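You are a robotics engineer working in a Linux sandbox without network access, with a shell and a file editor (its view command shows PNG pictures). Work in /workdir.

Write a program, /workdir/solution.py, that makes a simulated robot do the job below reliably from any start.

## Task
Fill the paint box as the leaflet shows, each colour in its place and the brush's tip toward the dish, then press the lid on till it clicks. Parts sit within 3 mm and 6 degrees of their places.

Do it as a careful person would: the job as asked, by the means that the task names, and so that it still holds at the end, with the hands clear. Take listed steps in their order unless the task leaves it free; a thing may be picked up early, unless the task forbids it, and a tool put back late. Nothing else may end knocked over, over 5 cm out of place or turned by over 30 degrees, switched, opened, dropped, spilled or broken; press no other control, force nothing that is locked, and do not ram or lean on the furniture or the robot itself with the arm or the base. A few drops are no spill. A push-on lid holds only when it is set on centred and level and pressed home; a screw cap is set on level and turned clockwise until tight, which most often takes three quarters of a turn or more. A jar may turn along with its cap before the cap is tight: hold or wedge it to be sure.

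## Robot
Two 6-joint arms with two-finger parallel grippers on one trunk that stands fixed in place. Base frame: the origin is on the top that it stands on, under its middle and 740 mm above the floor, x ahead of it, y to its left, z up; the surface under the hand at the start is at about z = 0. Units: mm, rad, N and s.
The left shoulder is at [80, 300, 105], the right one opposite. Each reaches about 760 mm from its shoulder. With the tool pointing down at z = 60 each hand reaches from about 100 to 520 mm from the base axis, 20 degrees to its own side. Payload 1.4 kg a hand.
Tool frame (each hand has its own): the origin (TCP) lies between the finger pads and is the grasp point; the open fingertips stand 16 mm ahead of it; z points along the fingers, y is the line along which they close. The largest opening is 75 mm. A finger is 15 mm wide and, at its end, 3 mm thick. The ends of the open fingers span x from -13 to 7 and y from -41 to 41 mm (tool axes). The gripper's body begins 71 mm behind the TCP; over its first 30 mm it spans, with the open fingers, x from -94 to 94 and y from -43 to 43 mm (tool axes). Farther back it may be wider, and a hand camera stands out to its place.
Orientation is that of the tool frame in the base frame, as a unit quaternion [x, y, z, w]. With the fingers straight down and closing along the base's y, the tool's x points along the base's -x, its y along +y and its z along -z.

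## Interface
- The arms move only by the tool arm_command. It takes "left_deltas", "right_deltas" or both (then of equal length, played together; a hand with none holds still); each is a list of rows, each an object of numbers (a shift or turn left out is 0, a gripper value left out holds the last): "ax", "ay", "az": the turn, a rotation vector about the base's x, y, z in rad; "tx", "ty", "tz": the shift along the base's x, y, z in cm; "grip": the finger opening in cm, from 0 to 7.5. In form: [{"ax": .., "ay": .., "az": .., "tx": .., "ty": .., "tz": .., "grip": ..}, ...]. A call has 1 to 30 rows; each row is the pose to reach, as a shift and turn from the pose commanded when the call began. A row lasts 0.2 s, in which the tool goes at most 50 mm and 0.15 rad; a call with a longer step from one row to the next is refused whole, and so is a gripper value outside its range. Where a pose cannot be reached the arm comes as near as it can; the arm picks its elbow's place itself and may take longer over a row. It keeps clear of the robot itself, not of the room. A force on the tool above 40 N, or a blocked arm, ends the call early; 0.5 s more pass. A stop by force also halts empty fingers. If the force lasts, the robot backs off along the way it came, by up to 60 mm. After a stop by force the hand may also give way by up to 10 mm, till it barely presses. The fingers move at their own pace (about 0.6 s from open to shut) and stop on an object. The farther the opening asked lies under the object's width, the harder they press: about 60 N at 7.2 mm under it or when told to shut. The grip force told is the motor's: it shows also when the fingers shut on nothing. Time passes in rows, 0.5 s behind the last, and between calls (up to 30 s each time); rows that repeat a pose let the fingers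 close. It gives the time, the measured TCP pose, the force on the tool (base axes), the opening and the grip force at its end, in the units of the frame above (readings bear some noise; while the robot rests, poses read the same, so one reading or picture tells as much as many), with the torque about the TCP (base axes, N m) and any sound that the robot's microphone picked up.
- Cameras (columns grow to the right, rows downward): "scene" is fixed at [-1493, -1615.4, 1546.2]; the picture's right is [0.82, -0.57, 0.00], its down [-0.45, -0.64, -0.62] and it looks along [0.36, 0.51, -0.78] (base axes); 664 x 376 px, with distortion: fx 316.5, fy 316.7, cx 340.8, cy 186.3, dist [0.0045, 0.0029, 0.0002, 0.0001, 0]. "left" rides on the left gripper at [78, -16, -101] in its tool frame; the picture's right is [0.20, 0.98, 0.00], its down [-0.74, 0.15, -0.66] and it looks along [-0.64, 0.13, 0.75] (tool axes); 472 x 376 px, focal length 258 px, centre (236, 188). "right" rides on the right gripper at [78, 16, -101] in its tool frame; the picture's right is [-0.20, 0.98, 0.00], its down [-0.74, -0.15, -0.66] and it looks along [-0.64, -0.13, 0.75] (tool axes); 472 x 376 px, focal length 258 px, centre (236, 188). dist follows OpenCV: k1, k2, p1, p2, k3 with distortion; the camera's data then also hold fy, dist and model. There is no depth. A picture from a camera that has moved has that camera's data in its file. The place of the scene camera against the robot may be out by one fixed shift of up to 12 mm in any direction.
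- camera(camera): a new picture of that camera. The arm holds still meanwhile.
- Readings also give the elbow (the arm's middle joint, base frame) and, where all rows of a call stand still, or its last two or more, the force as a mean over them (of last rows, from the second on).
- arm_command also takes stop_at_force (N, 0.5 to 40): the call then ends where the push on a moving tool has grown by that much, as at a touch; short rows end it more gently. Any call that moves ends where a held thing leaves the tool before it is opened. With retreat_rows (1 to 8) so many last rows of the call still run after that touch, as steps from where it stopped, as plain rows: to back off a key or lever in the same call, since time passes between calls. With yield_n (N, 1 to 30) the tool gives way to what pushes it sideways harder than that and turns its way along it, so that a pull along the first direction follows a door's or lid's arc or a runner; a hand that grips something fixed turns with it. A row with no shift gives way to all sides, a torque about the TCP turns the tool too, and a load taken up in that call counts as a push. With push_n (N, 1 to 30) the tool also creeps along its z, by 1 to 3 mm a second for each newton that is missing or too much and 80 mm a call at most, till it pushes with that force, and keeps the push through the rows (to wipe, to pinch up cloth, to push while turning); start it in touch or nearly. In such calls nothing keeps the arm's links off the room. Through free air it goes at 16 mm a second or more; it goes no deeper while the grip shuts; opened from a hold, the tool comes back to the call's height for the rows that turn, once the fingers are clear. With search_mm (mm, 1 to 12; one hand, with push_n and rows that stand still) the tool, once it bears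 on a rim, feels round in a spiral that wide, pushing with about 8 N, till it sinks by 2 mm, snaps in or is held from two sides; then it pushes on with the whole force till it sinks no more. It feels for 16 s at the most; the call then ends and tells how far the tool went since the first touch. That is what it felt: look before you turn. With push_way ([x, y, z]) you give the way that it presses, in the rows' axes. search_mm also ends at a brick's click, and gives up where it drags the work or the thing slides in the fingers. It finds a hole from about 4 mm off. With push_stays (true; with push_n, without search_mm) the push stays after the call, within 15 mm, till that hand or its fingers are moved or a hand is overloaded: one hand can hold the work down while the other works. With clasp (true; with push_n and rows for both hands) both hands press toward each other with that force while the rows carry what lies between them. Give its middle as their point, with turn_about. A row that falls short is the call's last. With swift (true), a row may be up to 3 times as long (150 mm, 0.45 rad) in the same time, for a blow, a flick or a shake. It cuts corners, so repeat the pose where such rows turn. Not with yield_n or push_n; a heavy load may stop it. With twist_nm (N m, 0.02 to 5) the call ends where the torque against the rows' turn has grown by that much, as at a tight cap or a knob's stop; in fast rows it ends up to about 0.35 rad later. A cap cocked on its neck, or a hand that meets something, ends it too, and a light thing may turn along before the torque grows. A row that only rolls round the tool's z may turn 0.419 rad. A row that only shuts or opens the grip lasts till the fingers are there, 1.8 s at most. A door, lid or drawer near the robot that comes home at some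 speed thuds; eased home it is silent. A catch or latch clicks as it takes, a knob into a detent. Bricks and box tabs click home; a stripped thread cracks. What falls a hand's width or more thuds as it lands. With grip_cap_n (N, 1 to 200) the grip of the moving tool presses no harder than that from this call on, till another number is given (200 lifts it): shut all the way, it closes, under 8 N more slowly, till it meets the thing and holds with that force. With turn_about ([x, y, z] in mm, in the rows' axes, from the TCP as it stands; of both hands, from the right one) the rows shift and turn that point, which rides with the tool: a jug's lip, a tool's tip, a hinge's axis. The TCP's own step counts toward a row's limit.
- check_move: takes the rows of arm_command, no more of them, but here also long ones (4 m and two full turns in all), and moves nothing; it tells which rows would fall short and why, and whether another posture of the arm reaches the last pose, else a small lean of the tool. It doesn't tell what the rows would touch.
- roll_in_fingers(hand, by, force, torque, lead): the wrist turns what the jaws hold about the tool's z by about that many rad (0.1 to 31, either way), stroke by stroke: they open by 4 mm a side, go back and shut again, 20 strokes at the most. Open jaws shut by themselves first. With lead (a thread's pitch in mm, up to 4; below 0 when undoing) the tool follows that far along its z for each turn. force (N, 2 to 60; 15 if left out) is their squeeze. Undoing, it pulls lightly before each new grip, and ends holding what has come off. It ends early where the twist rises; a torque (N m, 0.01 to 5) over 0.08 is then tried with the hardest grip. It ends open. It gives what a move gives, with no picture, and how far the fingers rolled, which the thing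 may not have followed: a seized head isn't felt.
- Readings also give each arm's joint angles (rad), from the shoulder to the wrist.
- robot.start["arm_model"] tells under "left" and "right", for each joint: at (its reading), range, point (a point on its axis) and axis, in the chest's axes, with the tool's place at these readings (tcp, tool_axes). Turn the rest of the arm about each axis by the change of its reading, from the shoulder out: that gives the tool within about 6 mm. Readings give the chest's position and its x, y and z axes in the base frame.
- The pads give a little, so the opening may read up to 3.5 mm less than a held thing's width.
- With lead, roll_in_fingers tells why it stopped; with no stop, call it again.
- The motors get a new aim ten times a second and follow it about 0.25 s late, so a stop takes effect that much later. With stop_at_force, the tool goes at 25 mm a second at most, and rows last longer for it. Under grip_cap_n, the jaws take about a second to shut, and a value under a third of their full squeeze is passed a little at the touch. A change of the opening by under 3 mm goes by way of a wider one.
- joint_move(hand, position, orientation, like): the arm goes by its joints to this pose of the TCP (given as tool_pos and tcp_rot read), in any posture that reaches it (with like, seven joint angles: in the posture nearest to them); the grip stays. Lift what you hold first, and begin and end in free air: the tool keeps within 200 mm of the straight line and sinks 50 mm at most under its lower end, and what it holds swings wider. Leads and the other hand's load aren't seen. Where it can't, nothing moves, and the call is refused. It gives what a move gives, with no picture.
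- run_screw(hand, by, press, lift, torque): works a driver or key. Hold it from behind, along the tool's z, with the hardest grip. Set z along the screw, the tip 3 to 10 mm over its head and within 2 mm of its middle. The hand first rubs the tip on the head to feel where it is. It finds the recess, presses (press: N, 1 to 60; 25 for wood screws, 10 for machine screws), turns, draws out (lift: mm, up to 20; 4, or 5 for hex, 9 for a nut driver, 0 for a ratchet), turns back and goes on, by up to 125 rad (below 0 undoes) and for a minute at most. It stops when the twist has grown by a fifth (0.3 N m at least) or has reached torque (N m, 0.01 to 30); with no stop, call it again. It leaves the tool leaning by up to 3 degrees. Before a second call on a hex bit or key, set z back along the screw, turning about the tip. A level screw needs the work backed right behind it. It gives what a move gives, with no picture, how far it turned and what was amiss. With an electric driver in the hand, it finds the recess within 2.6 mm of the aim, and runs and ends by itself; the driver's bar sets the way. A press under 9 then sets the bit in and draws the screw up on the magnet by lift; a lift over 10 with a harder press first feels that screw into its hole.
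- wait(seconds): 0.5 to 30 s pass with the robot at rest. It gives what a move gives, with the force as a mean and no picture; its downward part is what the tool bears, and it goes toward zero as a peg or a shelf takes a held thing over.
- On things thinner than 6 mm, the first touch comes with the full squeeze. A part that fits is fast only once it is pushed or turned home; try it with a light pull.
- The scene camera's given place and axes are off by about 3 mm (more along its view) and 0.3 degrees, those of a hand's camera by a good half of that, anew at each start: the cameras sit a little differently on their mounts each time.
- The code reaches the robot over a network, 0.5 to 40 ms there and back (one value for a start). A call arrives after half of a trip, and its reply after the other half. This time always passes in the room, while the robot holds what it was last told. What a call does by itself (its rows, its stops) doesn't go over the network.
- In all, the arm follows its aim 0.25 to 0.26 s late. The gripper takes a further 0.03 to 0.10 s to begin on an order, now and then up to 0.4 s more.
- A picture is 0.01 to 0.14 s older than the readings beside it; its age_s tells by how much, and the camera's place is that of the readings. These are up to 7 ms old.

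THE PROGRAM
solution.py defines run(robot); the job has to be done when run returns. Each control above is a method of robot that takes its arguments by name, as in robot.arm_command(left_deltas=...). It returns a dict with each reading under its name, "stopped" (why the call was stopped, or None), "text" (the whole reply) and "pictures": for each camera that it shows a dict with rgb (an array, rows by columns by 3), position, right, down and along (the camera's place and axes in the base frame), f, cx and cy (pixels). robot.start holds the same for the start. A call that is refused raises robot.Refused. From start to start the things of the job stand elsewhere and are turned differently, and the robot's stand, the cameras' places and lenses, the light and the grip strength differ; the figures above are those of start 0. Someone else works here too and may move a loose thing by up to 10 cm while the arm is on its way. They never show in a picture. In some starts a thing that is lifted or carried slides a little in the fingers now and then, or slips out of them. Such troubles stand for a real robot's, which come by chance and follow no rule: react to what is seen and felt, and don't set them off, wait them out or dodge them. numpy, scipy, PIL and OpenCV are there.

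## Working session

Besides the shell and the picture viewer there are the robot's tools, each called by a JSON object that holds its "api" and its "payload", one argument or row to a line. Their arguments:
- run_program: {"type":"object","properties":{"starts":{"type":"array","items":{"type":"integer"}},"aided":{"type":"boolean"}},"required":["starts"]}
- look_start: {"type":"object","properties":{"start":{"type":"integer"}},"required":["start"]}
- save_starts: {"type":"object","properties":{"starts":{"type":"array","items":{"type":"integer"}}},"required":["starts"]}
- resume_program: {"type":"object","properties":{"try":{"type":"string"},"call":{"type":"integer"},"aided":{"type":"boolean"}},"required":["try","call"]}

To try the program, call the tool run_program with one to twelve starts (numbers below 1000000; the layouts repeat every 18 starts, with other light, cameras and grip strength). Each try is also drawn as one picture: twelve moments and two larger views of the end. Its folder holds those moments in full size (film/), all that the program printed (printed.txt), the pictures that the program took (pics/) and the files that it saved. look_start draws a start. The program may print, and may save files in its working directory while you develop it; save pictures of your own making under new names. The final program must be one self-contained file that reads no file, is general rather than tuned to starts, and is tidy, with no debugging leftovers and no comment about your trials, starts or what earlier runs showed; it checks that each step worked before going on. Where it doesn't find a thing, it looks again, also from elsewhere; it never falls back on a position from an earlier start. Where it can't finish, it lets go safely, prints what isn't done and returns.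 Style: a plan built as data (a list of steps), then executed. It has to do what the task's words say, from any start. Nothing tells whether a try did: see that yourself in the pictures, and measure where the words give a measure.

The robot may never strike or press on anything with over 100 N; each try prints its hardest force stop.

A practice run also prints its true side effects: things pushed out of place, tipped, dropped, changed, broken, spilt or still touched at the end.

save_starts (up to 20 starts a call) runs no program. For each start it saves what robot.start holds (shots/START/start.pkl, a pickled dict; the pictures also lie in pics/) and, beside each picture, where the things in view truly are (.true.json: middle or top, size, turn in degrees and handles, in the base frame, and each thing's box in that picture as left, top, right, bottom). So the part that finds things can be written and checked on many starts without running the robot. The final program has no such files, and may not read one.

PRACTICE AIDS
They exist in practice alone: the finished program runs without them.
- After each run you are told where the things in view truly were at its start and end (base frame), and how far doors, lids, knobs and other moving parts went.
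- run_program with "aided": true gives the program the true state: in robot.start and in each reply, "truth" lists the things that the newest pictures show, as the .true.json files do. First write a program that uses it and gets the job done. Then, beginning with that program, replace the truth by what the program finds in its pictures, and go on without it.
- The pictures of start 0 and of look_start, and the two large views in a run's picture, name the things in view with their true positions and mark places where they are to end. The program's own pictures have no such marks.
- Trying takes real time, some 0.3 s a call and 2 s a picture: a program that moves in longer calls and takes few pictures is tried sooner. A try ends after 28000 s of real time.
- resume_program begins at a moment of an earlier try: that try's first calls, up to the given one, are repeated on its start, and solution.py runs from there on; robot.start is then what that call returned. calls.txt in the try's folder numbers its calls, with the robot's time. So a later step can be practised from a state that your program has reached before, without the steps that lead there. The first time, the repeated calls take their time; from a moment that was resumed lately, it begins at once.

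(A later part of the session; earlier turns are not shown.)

```bash
cd /workdir && cat src/a_geometry.py src/b_shapes.py src/c_belief.py
```

```text
import itertools
from collections import Counter
from contextlib import suppress
from dataclasses import dataclass, replace
from functools import cached_property

import cv2
import numpy as np
from scipy.linalg import block_diag
from scipy.spatial.transform import Rotation

# ---------------------------------------------------------------- geometry (mm, rad)

X, Y, Z = np.eye(3)
DOWN = np.diag([-1.0, 1.0, -1.0])
AREA = np.array([(-20, -520), (720, 780)])  # the corners of the part of the table that is searched


def norm(v):
    return np.linalg.norm(v, axis=-1)


def unit(v):
    return v / np.maximum(norm(v), 1e-9)[..., None]


def rot(vector):
    return cv2.Rodrigues(np.asarray(vector, float))[0]


def rotvec(matrix):
    return Rotation.from_matrix(matrix).as_rotvec()


def pose(place=(0, 0, 0), axes=np.eye(3)):
    T = np.eye(4)
    T[:3, :3], T[:3, 3] = axes, place
    return T


def flat(x, y, z=0.0, yaw=0.0):
    return pose((x, y, z), rot(Z * yaw))


def inverse(T):
    return pose(-T[:3, :3].T @ T[:3, 3], T[:3, :3].T)


def carry(T, points):
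    return np.asarray(points, float) @ T[:3, :3].T + T[:3, 3]


def nudged(T, step):
    """T after a small shift and turn (six numbers) in its own frame."""
    return T @ pose(step[:3], rot(step[3:]))


def offset(T, other):
    """The step for which nudged(T, step) is other."""
    D = inverse(T) @ other
    return np.r_[D[:3, 3], rotvec(D[:3, :3])]


def adjoint(T):
    """Turns a step in the frame T into the same step in the frame that T is given in."""
    R = T[:3, :3]
    return np.block([[R, np.cross(T[:3, 3], R.T).T], [np.zeros((3, 3)), R]])


def yaw_of(T):
    return np.arctan2(T[1, 0] - T[0, 1], T[0, 0] + T[1, 1])


def tilt_of(T):
    return np.arccos(np.clip(T[2, 2], -1, 1))


def wrap(angle, period=2 * np.pi):
    return (angle + period / 2) % period - period / 2


def grid(*ranges):
    return np.array(list(itertools.product(*ranges)), float)


def swung(a, b):
    """The turn about the origin that takes the direction a to the direction b."""
    return pose(axes=rot(np.cross(unit(a), unit(b))))
# ---------------------------------------------------------------- what the things look like

# Colours as they appear where the table reads (180, 180, 180).
PAINTS = dict(yellow=(205, 182, 55), orange=(195, 112, 52), red=(160, 50, 52), pink=(198, 133, 178),
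              purple=(98, 68, 155), blue=(50, 79, 162), teal=(46, 129, 147), green=(68, 124, 72),
              brown=(94, 65, 50), black=(40, 41, 46), grey=(112, 119, 135))
COLOURS = dict(PAINTS, pine=(140, 121, 95), table=(150, 150, 150), shade=(100, 99, 98))
GLARES = (0, 16, 36)  # white that a glossy surface may add


class Outline:
    """Points along a thing's edges.

    An edge is (start, end, the side that is brighter, the side from which it shows or zero).
    With a radius, the edges are those of a rod along x and turn to face the eye.
    """

    def __init__(self, edges, channel="grey", step=2.0, radius=0.0):
        counts = [int(min(norm(b - a) / step, 12 + norm(b - a) / 8)) + 2 for a, b, _, _ in edges]
        a, b, self.bright, self.shows = (np.repeat(column, counts, 0) for column in zip(*edges))
        self.points = a + (b - a) * np.concatenate([np.linspace(0, 1, n) for n in counts])[:, None]
        self.along, self.channel, self.radius = unit(b - a), channel, radius
        self.at_once = len(self.points) - self.shows.any(1).sum() / 2

    def facing(self, eye):
        """The outline's frame in the thing's, for an eye at that place."""
        if not self.radius:
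            return np.eye(4)
        axis = Z * self.radius
        return pose(axis, rot(X * np.arctan2(-eye[1], eye[2] - self.radius))) @ pose(-axis)


def edge(a, b, bright, shows=0 * Z, trim=0.0):
    a, b = np.array(a, float), np.array(b, float)
    return a + unit(b - a) * trim, b - unit(b - a) * trim, bright, shows


def border(x0, x1, y0, y1, z, bright, shows, trim=1.5):
    """A level rectangle's edges. bright and shows: 1 for the outside, -1 for the inside."""
    sides = ((x0, y0, x1, y0, -Y), (x0, y1, x1, y1, Y), (x0, y0, x0, y1, -X), (x1, y0, x1, y1, X))
    return [edge((a, b, z), (c, d, z), out * bright, out * shows, trim) for a, b, c, d, out in sides]


def rim(x, y, z, bright, shows, trim=1.5):
    return border(-x, x, -y, y, z, bright, shows, trim)


def dark_block(x, y, z, trim):
    return rim(x, y, 0, 1, 1, trim) + rim(x, y, z, 1, -1, trim)


def recess(x0, x1, y0, y1, top, floor):
    return border(x0, x1, y0, y1, top, 1, 0, 2) + border(x0, x1, y0, y1, floor, -1, -1, 3.5)


def fingers(gap):
    """The outline of the fingers in the tool frame."""
    edges = []
    for side in (1, -1):
        corners = [(7, 22, -52), (7, 6.7, -14.5), (7, 1.5, 14.5), (7, 0, 14.5), (-7, 0, 14.5), (-27, 0, -15)]
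        shoulder, knee, nail, tip, heel, back = (corners + Y * gap / 2) * (1, side, 1)
        edges += [edge(shoulder, knee, Y * side, trim=2), edge(knee, nail, Y * side, trim=2)]
        if gap > 30:
            edges += [edge(tip, heel, -Y * side, trim=2), edge(heel, back, -Y * side, trim=2)]
    return Outline(edges)


def patch(x, y, z, step):
    """Points that fill a level rectangle with these half sides."""
    return grid(np.linspace(-x, x, int(2 * x / step) + 2), np.linspace(-y, y, int(2 * y / step) + 2), [z])


def ring(x, y, z, step):
    points = patch(x, y, z, step)
    return points[(abs(points[:, 0]) == x) | (abs(points[:, 1]) == y)]


@dataclass(eq=False)
class Kind:
    """A kind of thing. Its origin is in the middle of its underside."""
    size: tuple
    outline: Outline
    marks: tuple = ()  # a colour, points that have it, points that lack it
    period: float = np.pi  # the turn after which it looks the same
    blur: tuple = (0.12, 0.4, 0.002)  # what a fit is off by: across the view, along it, in turn
    held: Outline = None  # what still shows in the shade of the fingers


SLOTS = 19.0 * (np.arange(10) - 4.5)
SHEET = pose((0, -96, 0), rot(X * np.radians(60)))

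BOX = Kind((242, 56, 10.8),
           Outline(dark_block(121, 28, 6.2, 6) + rim(117.95, 24.66, 10.8, -1, 1, 5)
                   + recess(-114.8, 79.65, -5.9, 20.9, 10.8, 6.8) + recess(83.4, 114.3, -20.5, 20.5, 10.8, 6.8)
                   + recess(-107, 46.8, -20.6, -9.8, 10.8, 6.8)),
           ("brown", np.r_[ring(117, 24, 9, 10), patch(12, 7, 9, 7) + (64, -15, 0)], ring(127, 34, 9, 15)), 2 * np.pi)
LID = Kind((242, 56, 20.5), Outline(dark_block(121, 28, 20.2, 6) + rim(45.3, 13.4, 20.8, -1, 0)),
           ("brown", ring(115, 22, 20, 15), np.r_[ring(129, 38, 20, 30), patch(38, 7, 20, 8)]))
RAIL = Kind((193, 26, 8),
            Outline(sum((recess(x - 8.35, x + 8.35, -9.8, 9.8, 8, 4) for x in SLOTS), [])
                    + rim(96.5, 13, 8, -1, 1) + rim(96.5, 13, 0, 1, 1)),
            ("steel", patch(91, 8, 8, 12), ring(103, 20, 8, 12)))
PAN = Kind((16, 19, 11), Outline(rim(6.9, 8.4, 10.8, 1, 0, 1.2) + rim(8.1, 9.6, 11, -1, 0), "white", 1.5),
           blur=(0.1, 3.0, 0.01), held=Outline(rim(6.8, 8.3, 10.8, 1, 1, 2) + 2 * rim(8, 9.5, 0.9, -1, 1, 2), "white", 1))
DISH = Kind((30, 40, 12), Outline(rim(14.75, 19.7, 11.5, -1, 0, 3), "white"),
            ("china", ring(12, 17, 12, 6), ring(19, 24, 12, 6)), blur=(0.2, 3.0, 0.01),
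            held=Outline(2 * rim(15, 20, 1.3, -1, 1, 3), "white", 1))
BRUSH = Kind((152, 9, 9),
             Outline([edge((a, r * side, 4.5), (b, s * side, 4.5), Y * side) for side in (1, -1) for a, r, b, s in
                      ((-72, 4.1, 30, 4.1), (56.5, 2.7, 62, 3.0), (64, 2.8, 73, 0.9))]
                     + [edge((x, -1.2, z), (x, 1.2, z), X * side) for x, z, side in
                        ((-77.3, 4.5, -1), (33.5, 7.5, 1), (55.3, 7, -1))] * 3, "white", radius=4.5),
             ("red", patch(51, 1, 13, 6) - 22 * X, ring(62, 11, 13, 8) - 22 * X), 2 * np.pi, (0.3, 2.0, 0.01))
TRAY = Kind((175, 135, 11), Outline(dark_block(87.5, 67.5, 9, 10), "cool"),
            ("pine", ring(78, 58, 8, 15), ring(95, 75, 8, 15)), blur=(0.8, 3.0, 0.02))
REST = Kind((88, 28, 12), None)
LEAFLET = Kind((420, 193, 265), None,  # known by the three brown lids in its lowest row
               ("brown", carry(SHEET, grid(np.add.outer((-185, -105, -52, 28, 81, 165), (0, 11, 22)).flat, [52], [0])),
                carry(SHEET, np.r_[grid((-203, -67, 67, 125, 145, 203), [52], [0]), grid(range(-180, 60, 30), [84], [0]),
                                   grid(range(-50, 190, 30), [18], [0])])), 2 * np.pi)
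# ---------------------------------------------------------------- where things are believed to be


class Belief:
    """A Kalman filter over the arms' errors and all poses. Each node keeps its own estimate."""

    def __init__(self):
        self.P, self.nodes = np.zeros((0, 0)), []

    def add(self, node, sigmas):
        self.P = block_diag(self.P, np.diag(np.square(sigmas)))
        self.nodes.append(node)
        return slice(len(self.P) - len(sigmas), len(self.P))

    def loosen(self, node, sigmas, keep=1.0):
        """Adds doubt to a node, of whose old doubt only the share keep stays."""
        self.P[node.at] *= np.reshape(keep, (-1, 1))
        self.P[:, node.at] *= keep
        self.P[node.at, node.at] += np.diag(np.square(sigmas))

    def recast(self, node, rows):
        """The node's error is from now on this mix of the errors so far."""
        self.P[node.at] = rows @ self.P
        self.P[:, node.at] = self.P @ rows.T

    def surprise(self, rows, misses):
        return misses @ np.linalg.solve(rows @ self.P @ rows.T + np.eye(len(misses)), misses)

    def absorb(self, measure, rounds=2):
        """measure() gives rows and misses, both in units of their noise."""
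        moved = np.zeros(len(self.P))
        for _ in range(rounds):
            rows, misses = measure()
            spread = rows @ self.P
            gain = np.linalg.solve(spread @ rows.T + np.eye(len(misses)), spread).T
            step = gain @ (misses + rows @ moved) - moved
            moved += step
            for node in self.nodes:
                node.shift(step[node.at])
        self.P -= gain @ spread
        self.P = (self.P + self.P.T) / 2


class Frame:
    """An estimated pose T in a parent frame, or in the base frame."""

    def __init__(self, belief, parent, T, sigmas):
        self.belief, self.parent, self.T = belief, parent, T
        self.at = belief.add(self, sigmas)

    def shift(self, step):
        self.T = nudged(self.T, step)

    def pose(self):
        return self.parent.pose() @ self.T if self.parent else self.T

    def rows(self):
        """How the pose depends on all the errors."""
        if self.parent:
            rows = adjoint(inverse(self.T)) @ self.parent.rows()
        else:
            rows = np.zeros((6, len(self.belief.P)))
        rows[:, self.at] = np.eye(6)
        return rows

    def seen_from(self, other):
        """The pose in another frame, and its rows."""
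        if other is None:
            return self.pose(), self.rows()
        T = inverse(other.pose()) @ self.pose()
        return T, self.rows() - adjoint(inverse(T)) @ other.rows()

    def attach(self, parent):
        self.T, rows = self.seen_from(parent)
        self.parent = parent
        self.belief.recast(self, rows)

    def loosen(self, sigmas, keep=1.0):
        self.belief.loosen(self, sigmas, keep)

    def assume(self, parent, T, sigmas):
        self.parent, self.T = parent, T
        self.loosen(sigmas, keep=0.0)


JOINTS = [0, 1, 3, 4, 5, 6]


class Chain:
    """An arm's kinematics, as its motors have them."""

    def __init__(self, start, side):
        model = start["arm_model"][side]
        chest = pose(start["chest position"], np.transpose(start["chest axes"]))
        self.zero = np.array(model["at"])[JOINTS]
        self.low, self.high = np.array(model["range"])[JOINTS].T
        self.points = carry(chest, model["point"])[JOINTS]
        self.axes = unit(np.array(model["axis"])[JOINTS] @ chest[:3, :3].T)
        self.tool = chest @ pose(model["tcp"], rot(rotvec(np.transpose(model["tool_axes"]))))

    def reach(self, q):
        """The tool's pose, and its step (in its own frame) for a step of each joint."""
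        T, axes, points = np.eye(4), np.empty((6, 3)), np.empty((6, 3))
        for i, (axis, point) in enumerate(zip(self.axes, self.points)):
            axes[i], points[i] = T[:3, :3] @ axis, carry(T, point)
            R = rot(axis * (q[i] - self.zero[i]))
            T = T @ pose(point - R @ point, R)
        T = T @ self.tool
        return T, np.c_[np.cross(axes, T[:3, 3] - points) @ T[:3, :3], axes @ T[:3, :3]].T

    def solve(self, T, q, margin=0.0):
        """The joints near q that reach T and keep that margin to their limits, or None."""
        scale = np.array([1, 1, 1, 200, 200, 200])
        for _ in range(25):
            now, steps = self.reach(q)
            miss, steps = scale * offset(now, T), scale[:, None] * steps
            if norm(miss) < 0.01:
                return q
            change = np.linalg.solve(steps.T @ steps + 25 * np.eye(6), steps.T @ miss)
            q, before = np.clip(q + change / max(1, abs(change).max() / 0.5), self.low + margin, self.high - margin), q
            if abs(q - before).max() < 1e-4 * min(norm(miss), 10):
                break
        return None


class Linkage:
    """An arm's true kinematics: each joint is off by an offset, a slope, its play and its sag."""

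    MIDDLE = np.array([0, 0, 1.6, 1, 1.57, 0])
    PLAY = 1e-3 * np.array([2.7, 1.0, 1.0, 2, 2, 2])
    USUAL = 1e-3 * np.array([[0] * 6, [0] * 6, [-2.5, -0.2, -0.8, -1.8, -2, -2], [0] * 6])
    DOUBT = 1e-3 * np.array([[15, 20, 25, 30, 30, 55], [15] * 6, [0.8] * 6, [0, 15, 15, 15, 15, 0]])

    def __init__(self, belief, chain):
        self.belief, self.chain, self.errors = belief, chain, self.USUAL.flatten()
        self.at = belief.add(self, self.DOUBT.ravel())
        self.place(chain.zero, np.zeros(6))

    def causes(self, q, play):
        T, steps = self.chain.reach(q)
        lever = -T[2, :3] @ steps[:3] / 300
        return np.hstack([np.eye(6), np.diag(q - self.MIDDLE), np.diag(play), np.diag(lever)])

    def place(self, q, play):
        self.q, self.play, self.mix = q, play, self.causes(q, play)
        self.shift(0)

    def shift(self, step):
        self.errors = self.errors + step
        self.T, self.steps = self.chain.reach(self.q + self.mix @ self.errors)

    def pose(self):
        return self.T

    def rows(self):
        rows = np.zeros((6, len(self.belief.P)))
        rows[:, self.at] = self.steps @ self.mix
        return rows


class Hand:
    """The estimated frames of one hand: its tool and its camera."""

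    MOUNT = pose((77.5, -16.1, -100.8), rot((-0.5996, -0.4881, 1.3036)))
    WANDER = np.array([0.8, 0.8, 0.6, 0.004, 0.004, 0.004])

    def __init__(self, belief, start, side):
        self.side, self.sign = side, 1 if side == "left" else -1
        self.chain = Chain(start, side)
        self.linkage = Linkage(belief, self.chain)
        self.tool = Frame(belief, self.linkage, np.eye(4), self.WANDER)
        mount = np.diag([1, self.sign, 1, 1]) @ self.MOUNT @ np.diag([self.sign, 1, 1, 1])
        self.camera = Frame(belief, self.tool, mount, [1.7, 1.7, 2.5, 0.003, 0.003, 0.003])
        self.gap = start[side + "_finger_gap"]

    def read(self, reply):
        """Takes in a reply's readings. The tool's place is read more finely than the joints."""
        q = np.array(reply[self.side + "_joint angles"])[JOINTS]
        told = pose(reply[self.side + "_tool_pos"], Rotation.from_quat(reply[self.side + "_tcp_rot"]).as_matrix())
        T, steps = self.chain.reach(q)
        weighed = steps.T / np.array([0.08, 0.08, 0.08, 8e-4, 8e-4, 8e-4]) ** 2
        q = q + np.linalg.solve(weighed @ steps + np.eye(6) / 7e-4 ** 2, weighed @ offset(T, told))
        self.gap = reply[self.side + "_finger_gap"]
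        self.place(q, np.clip(self.linkage.play + (q - self.linkage.q) / Linkage.PLAY, -1, 1))

    def place(self, q, play):
        """What the linkage leaves unexplained changes as the joints move."""
        keep = np.exp(-(norm(q - self.linkage.q) + 0.005) / 0.6)
        self.linkage.place(q, play)
        self.tool.T = nudged(np.eye(4), keep * offset(np.eye(4), self.tool.T))
        self.tool.loosen(self.WANDER * np.sqrt(1 - keep ** 2), keep)
```

```bash
cd /workdir && cat src/d_view.py src/e_world.py
```

```text
# ---------------------------------------------------------------- pictures


def hue(rgb):
    """Colour features in which brightness counts little."""
    logs = np.log(np.asarray(rgb, np.float32) / 180 + 0.08)
    return logs - 0.7 * logs.mean(-1, keepdims=True)


def nearest(rgb, colours):
    """The index of the nearest of these colours."""
    known = hue([np.add(colour, glare) for colour in colours.values() for glare in GLARES])
    return ((known ** 2).sum(1) - 2 * hue(np.maximum(rgb, 0)) @ known.T).argmin(-1) // len(GLARES)


@dataclass
class Fit:
    T: np.ndarray  # the thing in the camera's frame
    information: np.ndarray  # how firmly the edges fix it
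    pull: np.ndarray  # where the edges alone would take it, times the information
    share: float  # of the visible outline, how much lies on an edge of the picture
    extent: float  # how much of the outline is visible


class View:
    """A picture of a hand camera, with the state of the arm that took it."""

    def __init__(self, picture, hand):
        self.hand, self.joints, self.gap = hand, (hand.linkage.q, hand.linkage.play), hand.gap
        self.rgb = picture["rgb"].astype(np.float32)
        self.focal, self.middle = picture["f"], np.array([picture["cx"], picture["cy"]]) - 0.5
        red, _, blue = np.moveaxis(self.rgb + 8, 2, 0)
        self.channels = dict(grey=self.rgb.mean(2), white=self.rgb.min(2), cool=200 * (blue / red) ** 2)
        self.gripper = self.gripper_mask()

    def gripper_mask(self):
        finger = ([(7, 0, 15), (7, 1.5, 15), (-7, 0, 15), (-7, 1.5, 15), (7, 0, -15), (7, 7, -15), (-27, 0, -15)],
                  [(7, 0, -15), (7, 7, -15), (-27, 0, -15), (8, 24, -54), (8, 24, -72), (8, 0, -72), (-60, 0, -72),
                   (-45, 0, -38), (-45, 15, -60)])
        slide = [(6, -38, -62), (6, 22, -62), (6, -38, -80), (6, 22, -80), (-50, -38, -62)]
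        hulls = [(part + Y * self.gap / 2) * (1, side, 1) for part in finger for side in (1, -1)]
        hulls += [(slide + Y * self.gap / 2) * (1, self.hand.sign, 1), grid((-8, -60), (-48, 48), (-69, -110))]
        mask = np.zeros(self.rgb.shape[:2], np.uint8)
        for hull in hulls:
            corners = self.pixels(carry(inverse(self.hand.camera.T), hull))
            cv2.fillConvexPoly(mask, cv2.convexHull(corners.round().astype(np.int32)), 1)
        return cv2.dilate(mask, np.ones((5, 5), np.uint8)) > 0

    def pixels(self, points):
        return points[..., :2] / np.maximum(points[..., 2:], 1) * self.focal + self.middle

    def ground(self, pixels, z):
        """Where these pixels lie at that height, in the base frame."""
        camera = self.hand.camera.pose()
        rays = np.insert((pixels - self.middle) / self.focal, 2, 1, -1) @ camera[:3, :3].T
        return camera[:3, 3] + rays * (z - camera[2, 3]) / np.minimum(rays[..., 2:], -1e-3)

    def shows(self, pixels, past_gripper=True):
        column, row = np.moveaxis(pixels.round().astype(int), -1, 0)
        height, width = self.gripper.shape
        inside = (column > 2) & (row > 2) & (column < width - 3) & (row < height - 3)
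        return inside & ~(past_gripper & self.gripper[row * inside, column * inside])

    @staticmethod
    def sample(image, pixels):
        return cv2.remap(image, pixels.astype(np.float32), None, cv2.INTER_CUBIC, borderMode=cv2.BORDER_REPLICATE)

    @cached_property
    def floor(self):
        return self.ground(np.dstack(np.indices(self.gripper.shape)[::-1]), PAN.size[2])

    @cached_property
    def on_table(self):
        return ((self.floor[..., :2] > AREA[0]) & (self.floor[..., :2] < AREA[1])).all(2) & ~self.gripper

    @cached_property
    def tint(self):
        """The picture with the light divided out, by the colour of the bare table nearby."""
        logs = np.log(self.rgb + 8)
        light = logs.mean(2)
        cast = logs - light[..., None]
        warmth = cast[..., 0] - cast[..., 2]
        area = self.on_table if self.on_table.any() else ~self.gripper
        pale = area & (light >= np.percentile(light[area], 40))
        pale &= warmth <= np.percentile(warmth[pale], 60)
        bare = area & (norm(cast - np.median(cast[pale], 0)) < 0.09) & (light > np.median(light[pale]) - 0.6)
        sums = np.dstack([self.rgb, np.ones_like(light)]) * (bare[..., None] + np.float32(1e-6))
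        sums = cv2.resize(sums, None, fx=1 / 8, fy=1 / 8, interpolation=cv2.INTER_AREA)
        sums = cv2.GaussianBlur(sums, (0, 0), 2) + 0.02 * cv2.GaussianBlur(sums, (0, 0), 8) + 1e-4 * sums.mean((0, 1))
        return 180 * self.rgb / (1 + cv2.resize(sums[..., :3] / sums[..., 3:], light.shape[::-1]))

    @cached_property
    def labels(self):
        return nearest(self.tint, COLOURS)

    def colour_map(self, colour):
        """From 0 to 1: how far each pixel has that colour."""
        if colour == "china":
            return np.clip((self.tint[..., 2] - 150) / 70, 0, 1)
        if colour == "steel":
            return np.clip(self.tint[..., 2] / (self.tint[..., 0] + 1) * 10 - 10.7, 0, 1)
        return (self.labels == list(COLOURS).index(colour)).astype(np.float32)

    def blobs(self, paint):
        """The middles of all patches of that paint that are as large as a pan."""
        mask = (self.colour_map(paint) * self.on_table).astype(np.uint8)
        _, _, boxes, middles = cv2.connectedComponentsWithStats(mask)
        found = []
        for (x, y, w, h, count), middle in zip(boxes[1:], middles[1:]):
            if count > 25 and self.shows(grid((x, x + w), (y, y + h))).all():
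                a, b, c = self.ground(middle + [(0, 0), (1, 0), (0, 1)], PAN.size[2])
                if 120 < count * norm(np.cross(b - a, c - a)) < 450 and count > 0.35 * w * h:
                    found.append(middle)
        return found

    def trace(self, outline, T, visible):
        """The visible outline at T: its points, their pixels and the way to their brighter side."""
        F = outline.facing(inverse(T)[:3, 3])
        points, U = outline.points[visible], T @ F
        pixels = self.pixels(carry(U, points))
        across = unit(self.pixels(carry(U, points + outline.along[visible])) - pixels)[:, ::-1] * (1, -1)
        brighter = self.pixels(carry(U, points + outline.bright[visible])) - pixels
        return carry(F, points), pixels, across * np.sign((brighter * across).sum(1, keepdims=True))

    def slopes(self, points, T, ways):
        """How far each point's pixel goes along its way for a step of the pose T."""
        seen = carry(T, points)
        shift = (np.c_[ways, -(ways * seen[:, :2]).sum(1) / seen[:, 2]] * self.focal / seen[:, 2:]) @ T[:3, :3]
        return np.c_[shift, np.cross(points, shift)]

    def nearest_edges(self, channel, pixels, ways, reach):
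        """From each pixel along its way: the place of a near rise in brightness, and its weight."""
        steps = np.arange(-reach - 1, reach + 1.01, 0.5)
        lines = pixels[:, None] + steps[:, None] * ways[:, None]
        aside = ways[:, None, ::-1] * (1, -1)
        values = sum(self.sample(self.channels[channel], lines + k * aside) for k in (-1.2, 0, 1.2)) / 3
        rise, steps = values[:, 2:] - values[:, :-2], steps[1:-1]
        contrast = np.maximum(rise, 0) / (abs(values[:, 1:-1]) + 25)
        peaks = (rise[:, 1:-1] >= rise[:, :-2]) & (rise[:, 1:-1] > rise[:, 2:])
        merit = peaks * (np.sqrt(contrast) * np.exp(-0.8 * (steps / reach) ** 2))[:, 1:-1]
        i, k = np.arange(len(pixels)), merit.argmax(1) + 1
        a, b, c = rise[i, k - 1], rise[i, k], rise[i, k + 1]
        distance = steps[k] + 0.5 * np.clip(0.5 * (a - c) / np.minimum(a - 2 * b + c, -1e-6), -1, 1)
        return pixels + distance[:, None] * ways, np.clip((contrast[i, k] - 0.015) / 0.06, 0, 1) * merit.any(1)

    def align(self, outline, T, visible, reach, turn):
        """T, shifted by up to reach pixels and turned by up to turn so that the outline meets the most edges."""
        down, right = np.gradient(cv2.GaussianBlur(np.log(self.channels[outline.channel] + 25), (0, 0), 0.9))
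        scale = ~self.gripper / (np.hypot(right, down) + 0.04)
        right, down = np.pad(right * scale, reach), np.pad(down * scale, reach)
        shifts = np.arange(-reach, reach + 1)
        middle = pose(outline.points[visible].mean(0))
        chosen = np.flatnonzero(visible)[::visible.sum() // 150 + 1]
        best = 0, T
        for angle in np.linspace(-turn, turn, 2 * int(turn / 0.02) + 1) if turn > 0.02 else [0]:
            U = T @ middle @ flat(0, 0, 0, angle) @ inverse(middle)
            _, pixels, ways = self.trace(outline, U, chosen)
            inside = self.shows(pixels)
            (column, row), ways = pixels[inside].round().astype(int).T + reach, ways[inside]
            at = row[:, None, None] + shifts[:, None], column[:, None, None] + shifts
            merit = np.tensordot(ways[:, 0], right[at], 1) + np.tensordot(ways[:, 1], down[at], 1)
            if merit.max() > best[0]:
                seen = (U @ middle)[:3, 3]
                shift = shifts[list(np.unravel_index(merit.argmax(), merit.shape))[::-1]]
                best = merit.max(), swung(seen, seen + np.r_[shift, 0] * seen[2] / self.focal) @ U
        return best[1]

    def fit(self, outline, T, visible, expected, doubt, reaches):
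        """Draws the outline from T onto the picture's edges. It is expected at a pose with that covariance.

        A seventh unknown is how far bright areas bleed into dark ones.
        """
        prior, bleed = block_diag(np.linalg.inv(doubt), 1 / 0.15 ** 2), 0.0
        for reach in reaches:
            points, pixels, ways = self.trace(outline, T, visible)
            found, strength = self.nearest_edges(outline.channel, pixels, ways, reach)
            for width in (0.8, 0.45, 0.3):
                misses = ((found - self.pixels(carry(T, points))) * ways).sum(1) - bleed
                slopes = np.c_[self.slopes(points, T, ways), np.ones(len(points))]
                weighed = slopes.T * strength / (1 + (misses / (reach * width)) ** 2) ** 2 / 0.5 ** 2
                information, pull = weighed @ slopes, weighed @ misses
                step = np.linalg.solve(information + prior, pull + prior @ np.r_[offset(T, expected), -bleed])
                T, bleed = nudged(T, step[:6]), bleed + step[6]
        met = (abs(misses - slopes @ step) < 0.7) & (strength > 0.15)
        crosswise = abs(outline.along[visible, 1]) > 0.7
        pull -= information @ step
        through_bleed = information[:6, 6] / (information[6, 6] + prior[6, 6])
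        return Fit(T, information[:6, :6] - np.outer(through_bleed, information[6, :6]),
                   pull[:6] - through_bleed * (pull[6] - prior[6, 6] * bleed),
                   min(met.mean(), (met[crosswise].sum() + 4) / (crosswise.sum() + 4)), len(points) / outline.at_once)
# ---------------------------------------------------------------- finding and following the things


class Thing(Frame):
    def __init__(self, belief, name, kind):
        super().__init__(belief, None, np.eye(4), np.ones(6))
        self.name, self.kind, self.known = name, kind, False

    @property
    def shaded(self):
        """Whether it lies in the shade of the fingers that hold it."""
        return bool(self.kind.held and self.parent and not isinstance(self.parent, Thing))

    @property
    def outline(self):
        return self.kind.held if self.shaded else self.kind.outline

    def play(self, by):
        """Shifts and turns that move its edges by about that much."""
        length, width, _ = self.kind.size
        return by * np.array([1, 1, 1, (self.kind is not BRUSH) / width, 1.5 / length, 1.5 / length])

    def within(self, other):
        return self is other or isinstance(self.parent, Thing) and self.parent.within(other)

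    def hides(self, eye, points):
        """Which points lie in the thing or behind it, as seen from the eye."""
        own = inverse(self.pose() @ SHEET if self.kind is LEAFLET else self.pose())
        x, y, z = self.kind.size
        low, high = ((-215, -5, -30), (215, 305, 0)) if self.kind is LEAFLET else ((-x / 2, -y / 2, 0), (x / 2, y / 2, z))
        eye, points = carry(own, eye), carry(own, points)
        a, b = ((np.add(side, margin) - points) / (eye - points + 1e-9) for side, margin in ((low, -0.7), (high, 0.7)))
        return np.maximum(np.minimum(a, b).max(-1), 0) < np.minimum(np.maximum(a, b).min(-1), 1)

    def distance(self, points):
        """How far the points lie outside the thing, as seen from above; below 0 inside it."""
        beyond = abs(carry(inverse(self.pose()), points)[..., :2]) - np.array(self.kind.size[:2]) / 2
        return norm(np.maximum(beyond, 0)) + np.minimum(beyond.max(-1), 0)


class World:
    """All things of the job, and how pictures correct what is believed of them."""

    def __init__(self, belief):
        kinds = {"leaflet": LEAFLET, "lid": LID, "box": BOX, "rail": RAIL, "one tray": TRAY, "other tray": TRAY,
                 "brush": BRUSH, **dict.fromkeys(PAINTS, PAN), "dish": DISH, "rest": REST}
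        self.belief = belief
        self.things = {name: Thing(belief, name, kind) for name, kind in kinds.items()}

    def others(self, *but):
        return [thing for thing in self.things.values() if thing.known and thing not in but]

    def beneath(self, thing):
        """What the fingers may come close to when they take the thing."""
        kinds = (BOX, RAIL) if thing.pose()[2, 3] > 5 else ()
        return [other for other in self.others() if other.kind in kinds or (thing.kind, other.kind) == (BRUSH, REST)]

    def under(self, thing, place):
        """What the thing would lie on at that place."""
        return [other for other in self.others() if other.kind in (TRAY, LID, BOX, RAIL) and other.distance(place) < 0
                and not other.within(thing) and other.pose()[2, 3] < 15 and thing.kind not in (TRAY, LEAFLET)]

    def floor(self, thing, place):
        tops = [4.0 if other.kind is TRAY else other.pose()[2, 3] + other.kind.size[2] for other in self.under(thing, place)]
        return max(tops, default=0.0)

    def lay(self, thing, x, y, yaw, askew):
        """Takes the thing to lie loose at about that place. The brush may lie on its rest."""
        length, width, _ = thing.kind.size
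        z, doubt = self.floor(thing, (x, y, 0)), (0.15, 0.002, 0.002)
        if askew or z > 4:
            doubt = (4.0, 4 / width, 4 / length)
        if thing.kind is BRUSH:
            z, doubt = max(z, 7.0), (4.0, 0.002, doubt[2])
        thing.assume(None, flat(x, y, z, yaw), (3, 3, *doubt, min(0.02 + 3 / length, 0.1)))

    def visible(self, view, thing, T):
        """Which points of the thing's outline would show with it at T in the camera's frame."""
        outline, eye = thing.outline, inverse(T)[:3, 3]
        seen, camera = carry(T @ outline.facing(eye), outline.points), view.hand.camera.pose()
        visible = (unit(eye - outline.points) * outline.shows).sum(1) > (0.25 if thing.shaded else 0.05)
        visible |= ~outline.shows.any(1)
        visible &= view.shows(view.pixels(seen), not thing.shaded) & (seen[:, 2] > 20) & (norm(seen) < 520)
        for other in self.others(thing) if visible.any() else []:
            visible[visible] = ~other.hides(camera[:3, 3], carry(camera, seen[visible]))
        return visible

    def match(self, view, thing):
        """The fit of the thing near where it is believed to be, or None if too little of it can show."""
        expected, rows = thing.seen_from(view.hand.camera)
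        outline, visible = thing.outline, self.visible(view, thing, expected)
        if visible.sum() < 24:
            return None
        doubt = 4 * rows @ self.belief.P @ rows.T + np.diag([0.3, 0.3, 0.3, 0.003, 0.003, 0.003]) ** 2
        points, _, ways = view.trace(outline, expected, visible)
        slopes = view.slopes(points, expected, ways)
        reach = 1.5 * np.sqrt(np.percentile((slopes @ doubt * slopes).sum(1), 90))
        starts = [expected]
        if reach > 2:
            starts.append(view.align(outline, expected, visible, int(min(reach + 1, 24)), min(doubt[5, 5] ** 0.5, 0.12)))
        fits = []
        for T in starts:
            visible = self.visible(view, thing, T)
            if visible.sum() >= 24:
                fits.append(view.fit(outline, T, visible, expected, doubt, (3, 2, 1.5, 1.5)))
        return max(fits, key=lambda fit: fit.share)

    @staticmethod
    def evidence(view, frame, fit, blur):
        """A fit as rows and misses for the filter."""
        T, rows = frame.seen_from(view.hand.camera)
        sight = unit(inverse(T)[:3, 3])
        floor = block_diag(blur[0] ** 2 * np.eye(3) + blur[1] ** 2 * np.outer(sight, sight),
                           np.diag([3 * blur[2], 3 * blur[2], blur[2] / 2]) ** 2)
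        covariance = np.linalg.inv(fit.information + 1e-6 * np.eye(6))
        whiten = np.linalg.inv(np.linalg.cholesky((covariance + covariance.T) / 2 + floor))
        return whiten @ rows, whiten @ (offset(T, fit.T) + covariance @ fit.pull)

    def paint_of(self, view, T):
        """The paint of a pan at T in the camera's frame."""
        pixels = view.pixels(carry(T, patch(4, 5, PAN.size[2], 3)))
        return list(PAINTS)[nearest(np.median(view.sample(view.tint, pixels[None])[0], 0), PAINTS)]

    def convinces(self, view, thing, fit):
        return (fit.share > 0.6 and self.belief.surprise(*self.evidence(view, thing, fit, thing.kind.blur)) < 60
                and (thing.kind is not PAN or thing.shaded or self.paint_of(view, fit.T) == thing.name))

    def follow(self, view, thing):
        """Corrects the belief by the thing's outline. True if it is seen, False if missed, None if out of view."""
        fit = thing.kind.outline and self.match(view, thing)
        if fit is None:
            return None
        if not self.convinces(view, thing, fit):
            return False
        self.belief.absorb(lambda: self.evidence(view, thing, fit, thing.kind.blur))
        return True

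    def sight_fingers(self, view):
        """Corrects the camera's place on the hand by the outline of the fingers."""
        hand, outline = view.hand, fingers(view.gap)
        expected = inverse(hand.camera.T)
        doubt = np.diag([3, 3, 3, 0.003, 0.003, 0.003]) ** 2
        fit = view.fit(outline, expected, slice(None), expected, doubt, (12, 8, 5, 3, 2, 1.5))
        if fit.share > 0.6:
            self.belief.absorb(lambda: self.evidence(view, hand.tool, fit, (0.2, 0.5, 0.01)))

    def calibrate(self, views):
        """A first estimate of the arms' errors: a pan seen in several pictures lies at one place."""
        sightings = {paint: [] for paint in PAINTS if paint != "grey"}
        for view in views:
            view.hand.place(*view.joints)
            for paint, seen in sightings.items():
                seen += [(view, pixel, view.ground(pixel, PAN.size[2])) for pixel in view.blobs(paint)]
        agreed = []
        for paint, seen in sightings.items():
            group = max(([b for b in seen if norm(b[2] - a[2]) < 50] for a in seen), key=len, default=[])
            if len(group) > 1:
                self.things[paint].assume(None, flat(*group[0][2][:2]), (100, 100, 1.5, 0, 0, 0))
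                agreed += [(self.things[paint], view, pixel) for view, pixel, _ in group]
        widths = iter((60, 30, 15, 8, 5, 4, 4))

        def measure():
            width, all_rows, all_misses = next(widths), [], []
            for pan, view, pixel in agreed:
                view.hand.linkage.place(*view.joints)
                T, rows = pan.seen_from(view.hand.camera)
                top = np.array([Z * PAN.size[2]] * 2)
                miss = pixel - view.pixels(carry(T, top[0]))
                weight = 0.4 / (1 + (norm(miss) / width) ** 2)
                all_rows.append(weight * view.slopes(top, T, np.eye(2)) @ rows)
                all_misses.append(weight * miss)
            return np.vstack(all_rows), np.concatenate(all_misses)

        if agreed:
            self.belief.absorb(measure, rounds=7)
            self.belief.P *= 2

    def pan_places(self, pan, views, askew):
        """Places (x, y, yaw) at which a patch of the pan's paint has a pan's outline."""
        tilt = 0.3 if askew else 0.01
        places, doubt = [], np.diag([3, 3, 3, tilt, tilt, 0.3]) ** 2
        for view in views:
            view.hand.place(*view.joints)
            for pixel in view.blobs(pan.name):
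                z = self.floor(pan, view.ground(pixel, PAN.size[2]))
                x, y, _ = view.ground(pixel, z + PAN.size[2])
                camera, fits = view.hand.camera.pose(), []
                for yaw in np.arange(6) * np.pi / 6:
                    T = inverse(camera) @ flat(x, y, z, yaw)
                    visible = self.visible(view, pan, T)
                    if visible.sum() >= 24:
                        fits.append(view.fit(PAN.outline, T, visible, T, doubt, (2.5, 2, 1.5)))
                best = max(fits, key=lambda fit: fit.share, default=None)
                if best and best.share > 0.7:
                    places.append((best.share, *(camera @ best.T)[:2, 3], yaw_of(camera @ best.T)))
        distinct = []
        for _, *place in sorted(places, reverse=True):
            if all(norm(np.subtract(place, other)[:2]) > 8 or abs(wrap(place[2] - other[2], np.pi)) > 0.4 for other in distinct):
                distinct.append(place)
        return distinct

    def mark_places(self, thing, views, cell=3.0):
        """Places (x, y, yaw) at which the pictures, laid flat, have the colours of the thing's marks."""
        colour, having, lacking = thing.kind.marks
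        points = np.r_[having, lacking]
        weights = np.r_[np.ones(len(having)) / len(having), -np.ones(len(lacking)) / len(lacking)]
        cells = np.dstack(np.meshgrid(*(np.arange(*ends, cell) for ends in AREA.T), 0, indexing="ij"))
        maps = {}
        for z in set(points[:, 2]):
            total, count = 0, 1e-3
            for view in views:
                view.hand.place(*view.joints)
                seen = carry(inverse(view.hand.camera.pose()), cells + Z * z)
                pixels = view.pixels(seen)
                weight = view.shows(pixels) * (300 / np.maximum(norm(seen), 300)) ** 6
                total, count = total + weight * (2 * view.sample(view.colour_map(colour), pixels) - 1), count + weight
            maps[z] = (total / count).astype(np.float32)
        half = int(norm(points[:, :2]).max() / cell) + 1
        yaws = np.arange(0, thing.kind.period, 2 / half)
        merits = np.zeros((len(yaws), *cells.shape[:2]), np.float32)
        for (i, yaw), z in itertools.product(enumerate(yaws), maps):
            stencil, level = np.zeros((2 * half + 1,) * 2, np.float32), points[:, 2] == z
            at = (carry(flat(0, 0, 0, yaw), points[level])[:, :2] / cell).round().astype(int) + half
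            np.add.at(stencil, tuple(at.T), weights[level])
            merits[i] += cv2.filter2D(maps[z], -1, stencil, borderType=cv2.BORDER_CONSTANT)
        best, places = merits.max(0), []
        for other in self.others():
            if not other.within(thing):
                best[other.distance(cells) < 0] *= 0 if other.kind in (thing.kind, LEAFLET) else 0.7
        while best.max() > 0.35 and len(places) < (8 if thing.kind is DISH else 4):
            i, j = np.unravel_index(best.argmax(), best.shape)
            turns = (0, np.pi) if thing.kind is BOX else (0,)
            places += [(*cells[i, j, :2], yaws[merits[:, i, j].argmax()] + turn) for turn in turns]
            best[norm(cells - cells[i, j]) < 25] = 0
        return places

    def merit(self, thing, place, views, askew):
        """How well these pictures bear out that the thing lies at that place."""
        self.lay(thing, *place, askew)
        fits = []
        for view in views:
            view.hand.place(*view.joints)
            fit = self.match(view, thing)
            if fit and self.convinces(view, thing, fit):
                fits.append(fit)
        if not any(fit.share > 0.72 and fit.extent > 0.5 for fit in fits):
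            return 0
        on_something = thing.T[2, 3] > 7.5
        return sum((fit.share - 0.6) * fit.extent for fit in fits) / (4 if on_something else 1)

    def discover(self, thing, views, askew=False):
        """Searches these pictures all over for the thing. If it is not in them, the belief stays."""
        before = thing.parent, thing.T, self.belief.P.copy()
        places = self.pan_places(thing, views, askew) if thing.kind is PAN else self.mark_places(thing, views)
        merits = [self.merit(thing, place, views, askew) if thing.kind.outline else 1 for place in places]
        if max(merits, default=0) <= 0:
            thing.parent, thing.T, self.belief.P = before
            return False
        self.lay(thing, *places[np.argmax(merits)], askew)
        thing.known = True
        for view in views:
            view.hand.place(*view.joints)
            self.follow(view, thing)
        return True
```

```bash
cd /workdir && cat dev/rec.py dev/full.py dev/show.py dev/tr.py dev/ed.py dev/build.py dev/dry.py
```

```text
# ---- dev recorder
import pickle, time, traceback
LOG = []
TRUTH = {}
TRUE = {'leaflet':'paint box leaflet','lid':'paint box lid','box':'paint box','rail':'pan rail','brush':'paint brush','dish':'mixing dish',**{p:p+' paint pan' for p in PAINTS}}
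np.set_printoptions(precision=2, suppress=True, linewidth=200)
NOTES = open('notes.txt', 'w')
def note(*a):
    print(len(LOG), *[np.round(x, 2) if isinstance(x, float) else x for x in a], file=NOTES, flush=True)
def tpose(n):
    t = TRUTH[TRUE[n]]; return flat(*t['centre'][:2], t['foot_top_z'][0], np.radians(t['yaw']))
def trel(n, m):
    if TRUE[n] not in TRUTH or TRUE[m] not in TRUTH: return None
    T = inverse(tpose(m)) @ tpose(n); t = TRUTH[TRUE[n]]
    return np.r_[T[:3, 3], np.degrees(wrap(yaw_of(T), np.pi)), t['tilt'], t['foot_top_z'][1]].round(1)
class Rec:
    def __init__(s, r):
        s.r = r; s.start = r.start; s.Refused = r.Refused
    def __getattr__(s, name):
        def f(**kw):
            o = getattr(s.r, name)(**kw)
            for t in o.get('truth') or []: TRUTH[t['name']] = t
            LOG.append(dict(name=name, kw=kw, o=o))
            if name == 'arm_command':
                ex = [l for l in o['text'].split('\n') if not l.startswith(('left_', 'right_', 'chest', 'clock', 'left joints', 'right joints'))]
                if ex or o['stopped']: note('REPLY', o['stopped'], ex)
            return o
        return f
def recorded(body):
    def run(robot):
        t0 = time.process_time()
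        try: body(Rec(robot))
        except Exception: traceback.print_exc(); note(traceback.format_exc())
        print('calls', len(LOG), 'pics', sum(l['name'] == 'camera' for l in LOG), 'cpu', round(time.process_time() - t0))
        pickle.dump(dict(log=LOG, start=robot.start), open('log.pkl', 'wb'))
    return run
def spy(w):
    seen = {}; cur = {}
    def wrapm(o, name, after=None, before=None):
        g = getattr(o, name)
        def f(*a, **k):
            if before: before(*a)
            r = None
            try: r = g(*a, **k); return r
            finally:
                if after: after(r, *a)
        setattr(o, name, f)
    def state(r, arm):
        e = [l for l in LOG if l['name'] == 'camera'][-1]
        e['state'] = dict(side=arm.side, gap=arm.gap, mount=arm.camera.T, cam=arm.camera.pose(), need=[cur['step'].part] if cur else [], load=arm.load and arm.load.name, seen=dict(seen), poses={t.name: t.pose() for t in w.world.others()})
    def rel():
        st = cur['step']; t = w.things[st.part]
        return six(min((offset(s, t.pose()) for s in st.seats(w.things)), key=lambda o: abs(o[5]))).round(1)
    def kit(): return ''.join({True: n[0].upper(), False: n[0], None: '-'}[seen.get(n)] for n in ('box', 'rail', cur['step'].part))
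    def looked(r, arm):
        state(r, arm)
        if cur.pop('down', 0): note('  down', kit(), rel(), 'F', arm.reply[arm.side + '_wrist_force'][2], trel(cur['step'].part, 'box'))
    wrapm(w.world, 'follow', lambda r, v, t: seen.__setitem__(t.name, r))
    wrapm(w, 'snap', state, lambda arm: seen.clear())
    wrapm(w, 'look', looked)
    wrapm(w, 'search', lambda r, t: note('search', t.name, t.known, t.pose()[:3, 3].round(), TRUTH.get(TRUE[t.name], {}).get('centre')), lambda t: note('searching', t.name))
    wrapm(w, 'pick', None, lambda t, c: note('pick', t.name, c.arm.side, 'direct' if len(c.stops) > 1 else 'RELAY', 'cost', round(c.cost, 1), 'grasp', c.grasp.cost, c.grasp.width, c.opening, t.pose()[:3, 3].round()))
    wrapm(w, 'line_up', lambda r, arm, rim: (note('  aimed', kit(), rel()), cur.__setitem__('down', 1)))
    wrapm(w, 'inspect', lambda r, arm, st: note('  inspected', kit(), cur.pop('rel', None), trel(st.part, 'box')))
    wrapm(w, 'lift_of', lambda r, st: st is cur.get('step') and cur.__setitem__('rel', (round(float(r), 1), rel())))
    wrapm(w, 'set_aside', lambda r, arm, *a: note('aside', w.things[cur['step'].part].pose()[:3, 3].round()))
    return cur
def six(v): return np.r_[v[:3], np.degrees(v[3:])]
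_Worker = Worker
def Worker(robot):
    w = _Worker(robot); cur = spy(w); cur['step'] = PLAN[0]; survey = w.survey; recover = w.recover; inspect = w.inspect
    def s(): survey(); note('missing', [n for n in w.things if not w.things[n].known])
    def r():
        e = sys.exc_info()[1]
        if e: note('SETBACK', e)
        recover()
    def i(arm, st): cur['step'] = st; inspect(arm, st)
    w.survey = s; w.recover = r; w.inspect = i
    class Done(list):
        def append(s, st):
            list.append(s, st); n = next((x for x in PLAN if x not in s and x.seat), None)
            if n: cur['step'] = n
            if st.skill.__name__ == 'review':
                E = {x.part: trel(x.part, 'box') for x in s if x.seat}
                top = dict(rail=14, brush=15, dish=18)
                bad = {n: e for n, e in E.items() if e is not None and (abs(e[5] - top.get(n, 20)) > 1.1 or n in ORDER and abs(e[0] + 17.5 - SLOTS[ORDER.index(n)]) > 2.5)}
                note('REVIEWED', bad)
    w.done = Done()
    return w
import sys
run = recorded(run)
# show.py run idx... : crops of logged pictures (nearest at or before idx) with believed outlines; env K scale, FULL=1
import sys;sys.path.insert(0,'/workdir/dev')
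from lib import *
def load(r): return pickle.load(open(f'/workdir/runs/{r}/log.pkl','rb'))
def restore(d,i):
    while 'state' not in d['log'][i]: i-=1
    e=d['log'][i];s=e['state'];B=Belief();h=Hand(B,d['start'],s['side']);W=World(B);h.gap=s['gap'];h.camera.T=s['mount'];h.tool.T=inverse(h.linkage.T)@s['cam']@inverse(s['mount'])
    B.P*=0
    for n,T in s['poses'].items(): W.things[n].assume(None,T,[.5,.5,.5,.01,.01,.01]);W.things[n].known=True
    if s.get('load'): W.things[s['load']].attach(h.tool)
    return i,s,W,View(e['o']['pictures'][s['side']],h)
if __name__=='__main__':
    ims=[];lab=[];full=os.environ.get('FULL');k=int(os.environ.get('K',1 if full else 3))
    for a in sys.argv[1:]:
        if '_' in a: d=load(a);continue
        i,s,W,v=restore(d,min(int(a),len(d['log']))-1);im=overlay(W,v,k,None if not os.environ.get('RAW') else [])
        ims.append(im if full else im[130*k:300*k,155*k:317*k]);lab.append(f"{i+1} "+' '.join(f"{n}:{s['seen'].get(n)}" for n in s['need']))
        for n in s['need']:
            t=W.things[n];f=W.match(v,t) if t.known else None
            if not s['seen'].get(n): print(i+1,n,s['seen'].get(n),f and (round(f.share,2),round(f.extent,2),W.paint_of(v,f.T),offset(t.seen_from(v.hand.camera)[0],f.T)))
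    cv2.imwrite('/tmp/a.png',montage(ims,min(len(ims),1950//ims[0].shape[1]),lab))
# tr.py run name : the calls at which the truth of a thing changed
import sys;sys.path.insert(0,'/workdir/dev')
from show import *
d=load(sys.argv[1]);last=None;a,b=(int(x) for x in sys.argv[3:5]) if len(sys.argv)>3 else (0,99999)
for i,e in enumerate(d['log']):
    for t in e['o'].get('truth') or []:
        if t['name']==TRUE[sys.argv[2]] and e['name']=='camera' and a<=i+1<=b:
            k=(t['centre'],t['yaw'],t['tilt'],t['foot_top_z'])
            if k!=last: print(i+1,*k)
            last=k
def sub(f,a,b,n=1):
    f='/workdir/src/'+f;s=open(f).read();assert s.count(a)>=1,(f,'missing',a[:60]);assert n!=1 or s.count(a)==1,(f,'many',a[:60]);open(f,'w').write(s.replace(a,b))
def cut(f,a,z,b):
    """replace from the start of a up to (not including) z; z=None: to the end"""
    f='/workdir/src/'+f;s=open(f).read();assert s.count(a)==1,(f,s.count(a),a[:60]);i=s.index(a);j=len(s) if z is None else s.index(z,i+1);open(f,'w').write(s[:i]+b+s[j:])
def app(f,b): open('/workdir/src/'+f,'a').write(b)
import glob,sys
def source():
    return '\n\n\n'.join(open(f).read().strip('\n') for f in sorted(glob.glob('/workdir/src/*.py')))+'\n'
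if __name__=='__main__':
    s=source()
    for f in sys.argv[1:]: s+='\n\n'+open(f).read()
    open('/workdir/solution.py','w').write(s);compile(s,'solution.py','exec');print(s.count('\n'),'lines')
    import symtable,builtins
    top=symtable.symtable(s,'s','exec');known={x.get_name() for x in top.get_symbols() if x.is_assigned() or x.is_imported()}|set(dir(builtins))
    def walk(t):
        for x in t.get_symbols():
            if x.is_global() and x.is_referenced() and x.get_name() not in known: print('UNDEFINED',x.get_name(),t.get_name())
        for c in t.get_children(): walk(c)
    walk(top)
# dry run with a kinematic fake robot and blind trust in the belief; random setbacks with P=...
import sys;sys.path.insert(0,'/workdir/dev')
from tplan import *
import lib,random
P=float(os.environ.get('P',0));pic=d['start']['pictures']
class Fake:
    class Refused(Exception): pass
    start=d['start']
    def __init__(s): s.n=0
    def camera(s,camera): return dict(pictures=pic,text='')
    def check_move(s,**k): return dict(text='every row is in reach')
    def arm_command(s,**k):
        s.n+=1;(key,rows),=k.items();a=s.w.arms[key[0]=='r'];o=a.chain.reach(a.command)[0];q=a.command;gap=a.gap
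        for r in rows:
            T=pose(o[:3,3]+10*np.array([r['tx'],r['ty'],r['tz']]),rot([r['ax'],r['ay'],r['az']])@o[:3,:3]);n=a.chain.solve(T,q,-.1);q=q if n is None else n
            if 'grip' in r: gap=r['grip']*10+5*(sys._getframe(3).f_code.co_name=='pick' and sys._getframe(2).f_code.co_name=='grip' and r['grip']*10<gap)
        q=q-np.clip(q-a.q,a.lead(q,-np.ones(6)),a.lead(q,np.ones(6)));T=a.chain.reach(q)[0];stop=None
        if a.load and random.random()<P/5: gap=0;stop='slip'
        return {a.side+'_joint angles':np.insert(q,2,0),a.side+'_tool_pos':T[:3,3],a.side+'_tcp_rot':Rotation.from_matrix(T[:3,:3]).as_quat(),a.side+'_finger_gap':gap,a.side+'_wrist_force':[0,0,0],'stopped':stop,'text':'heard: snap' if sys._getframe(2).f_code.co_name=='press' else ''}
def dry(s):
    random.seed(s);F=Fake();src=world(s);t0=time.time()
    def make(robot):
        w=F.w=Worker(robot);W=w.world
        W.sight_fingers=W.calibrate=lambda v:None;W.follow=lambda v,t:random.random()>P
        def disc(t,*a,**k):
            if not src.things[t.name].known: return False
            t.assume(None,src.things[t.name].T,np.ones(6)*.01);t.known=True;return True
        W.discover=disc;return w
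    lib.Worker=make;lib.run(F);lib.Worker=Worker;print(s,F.n,'calls',round(time.time()-t0),'s',flush=True)
pmap(dry,[int(a) for a in sys.argv[1:]])
```

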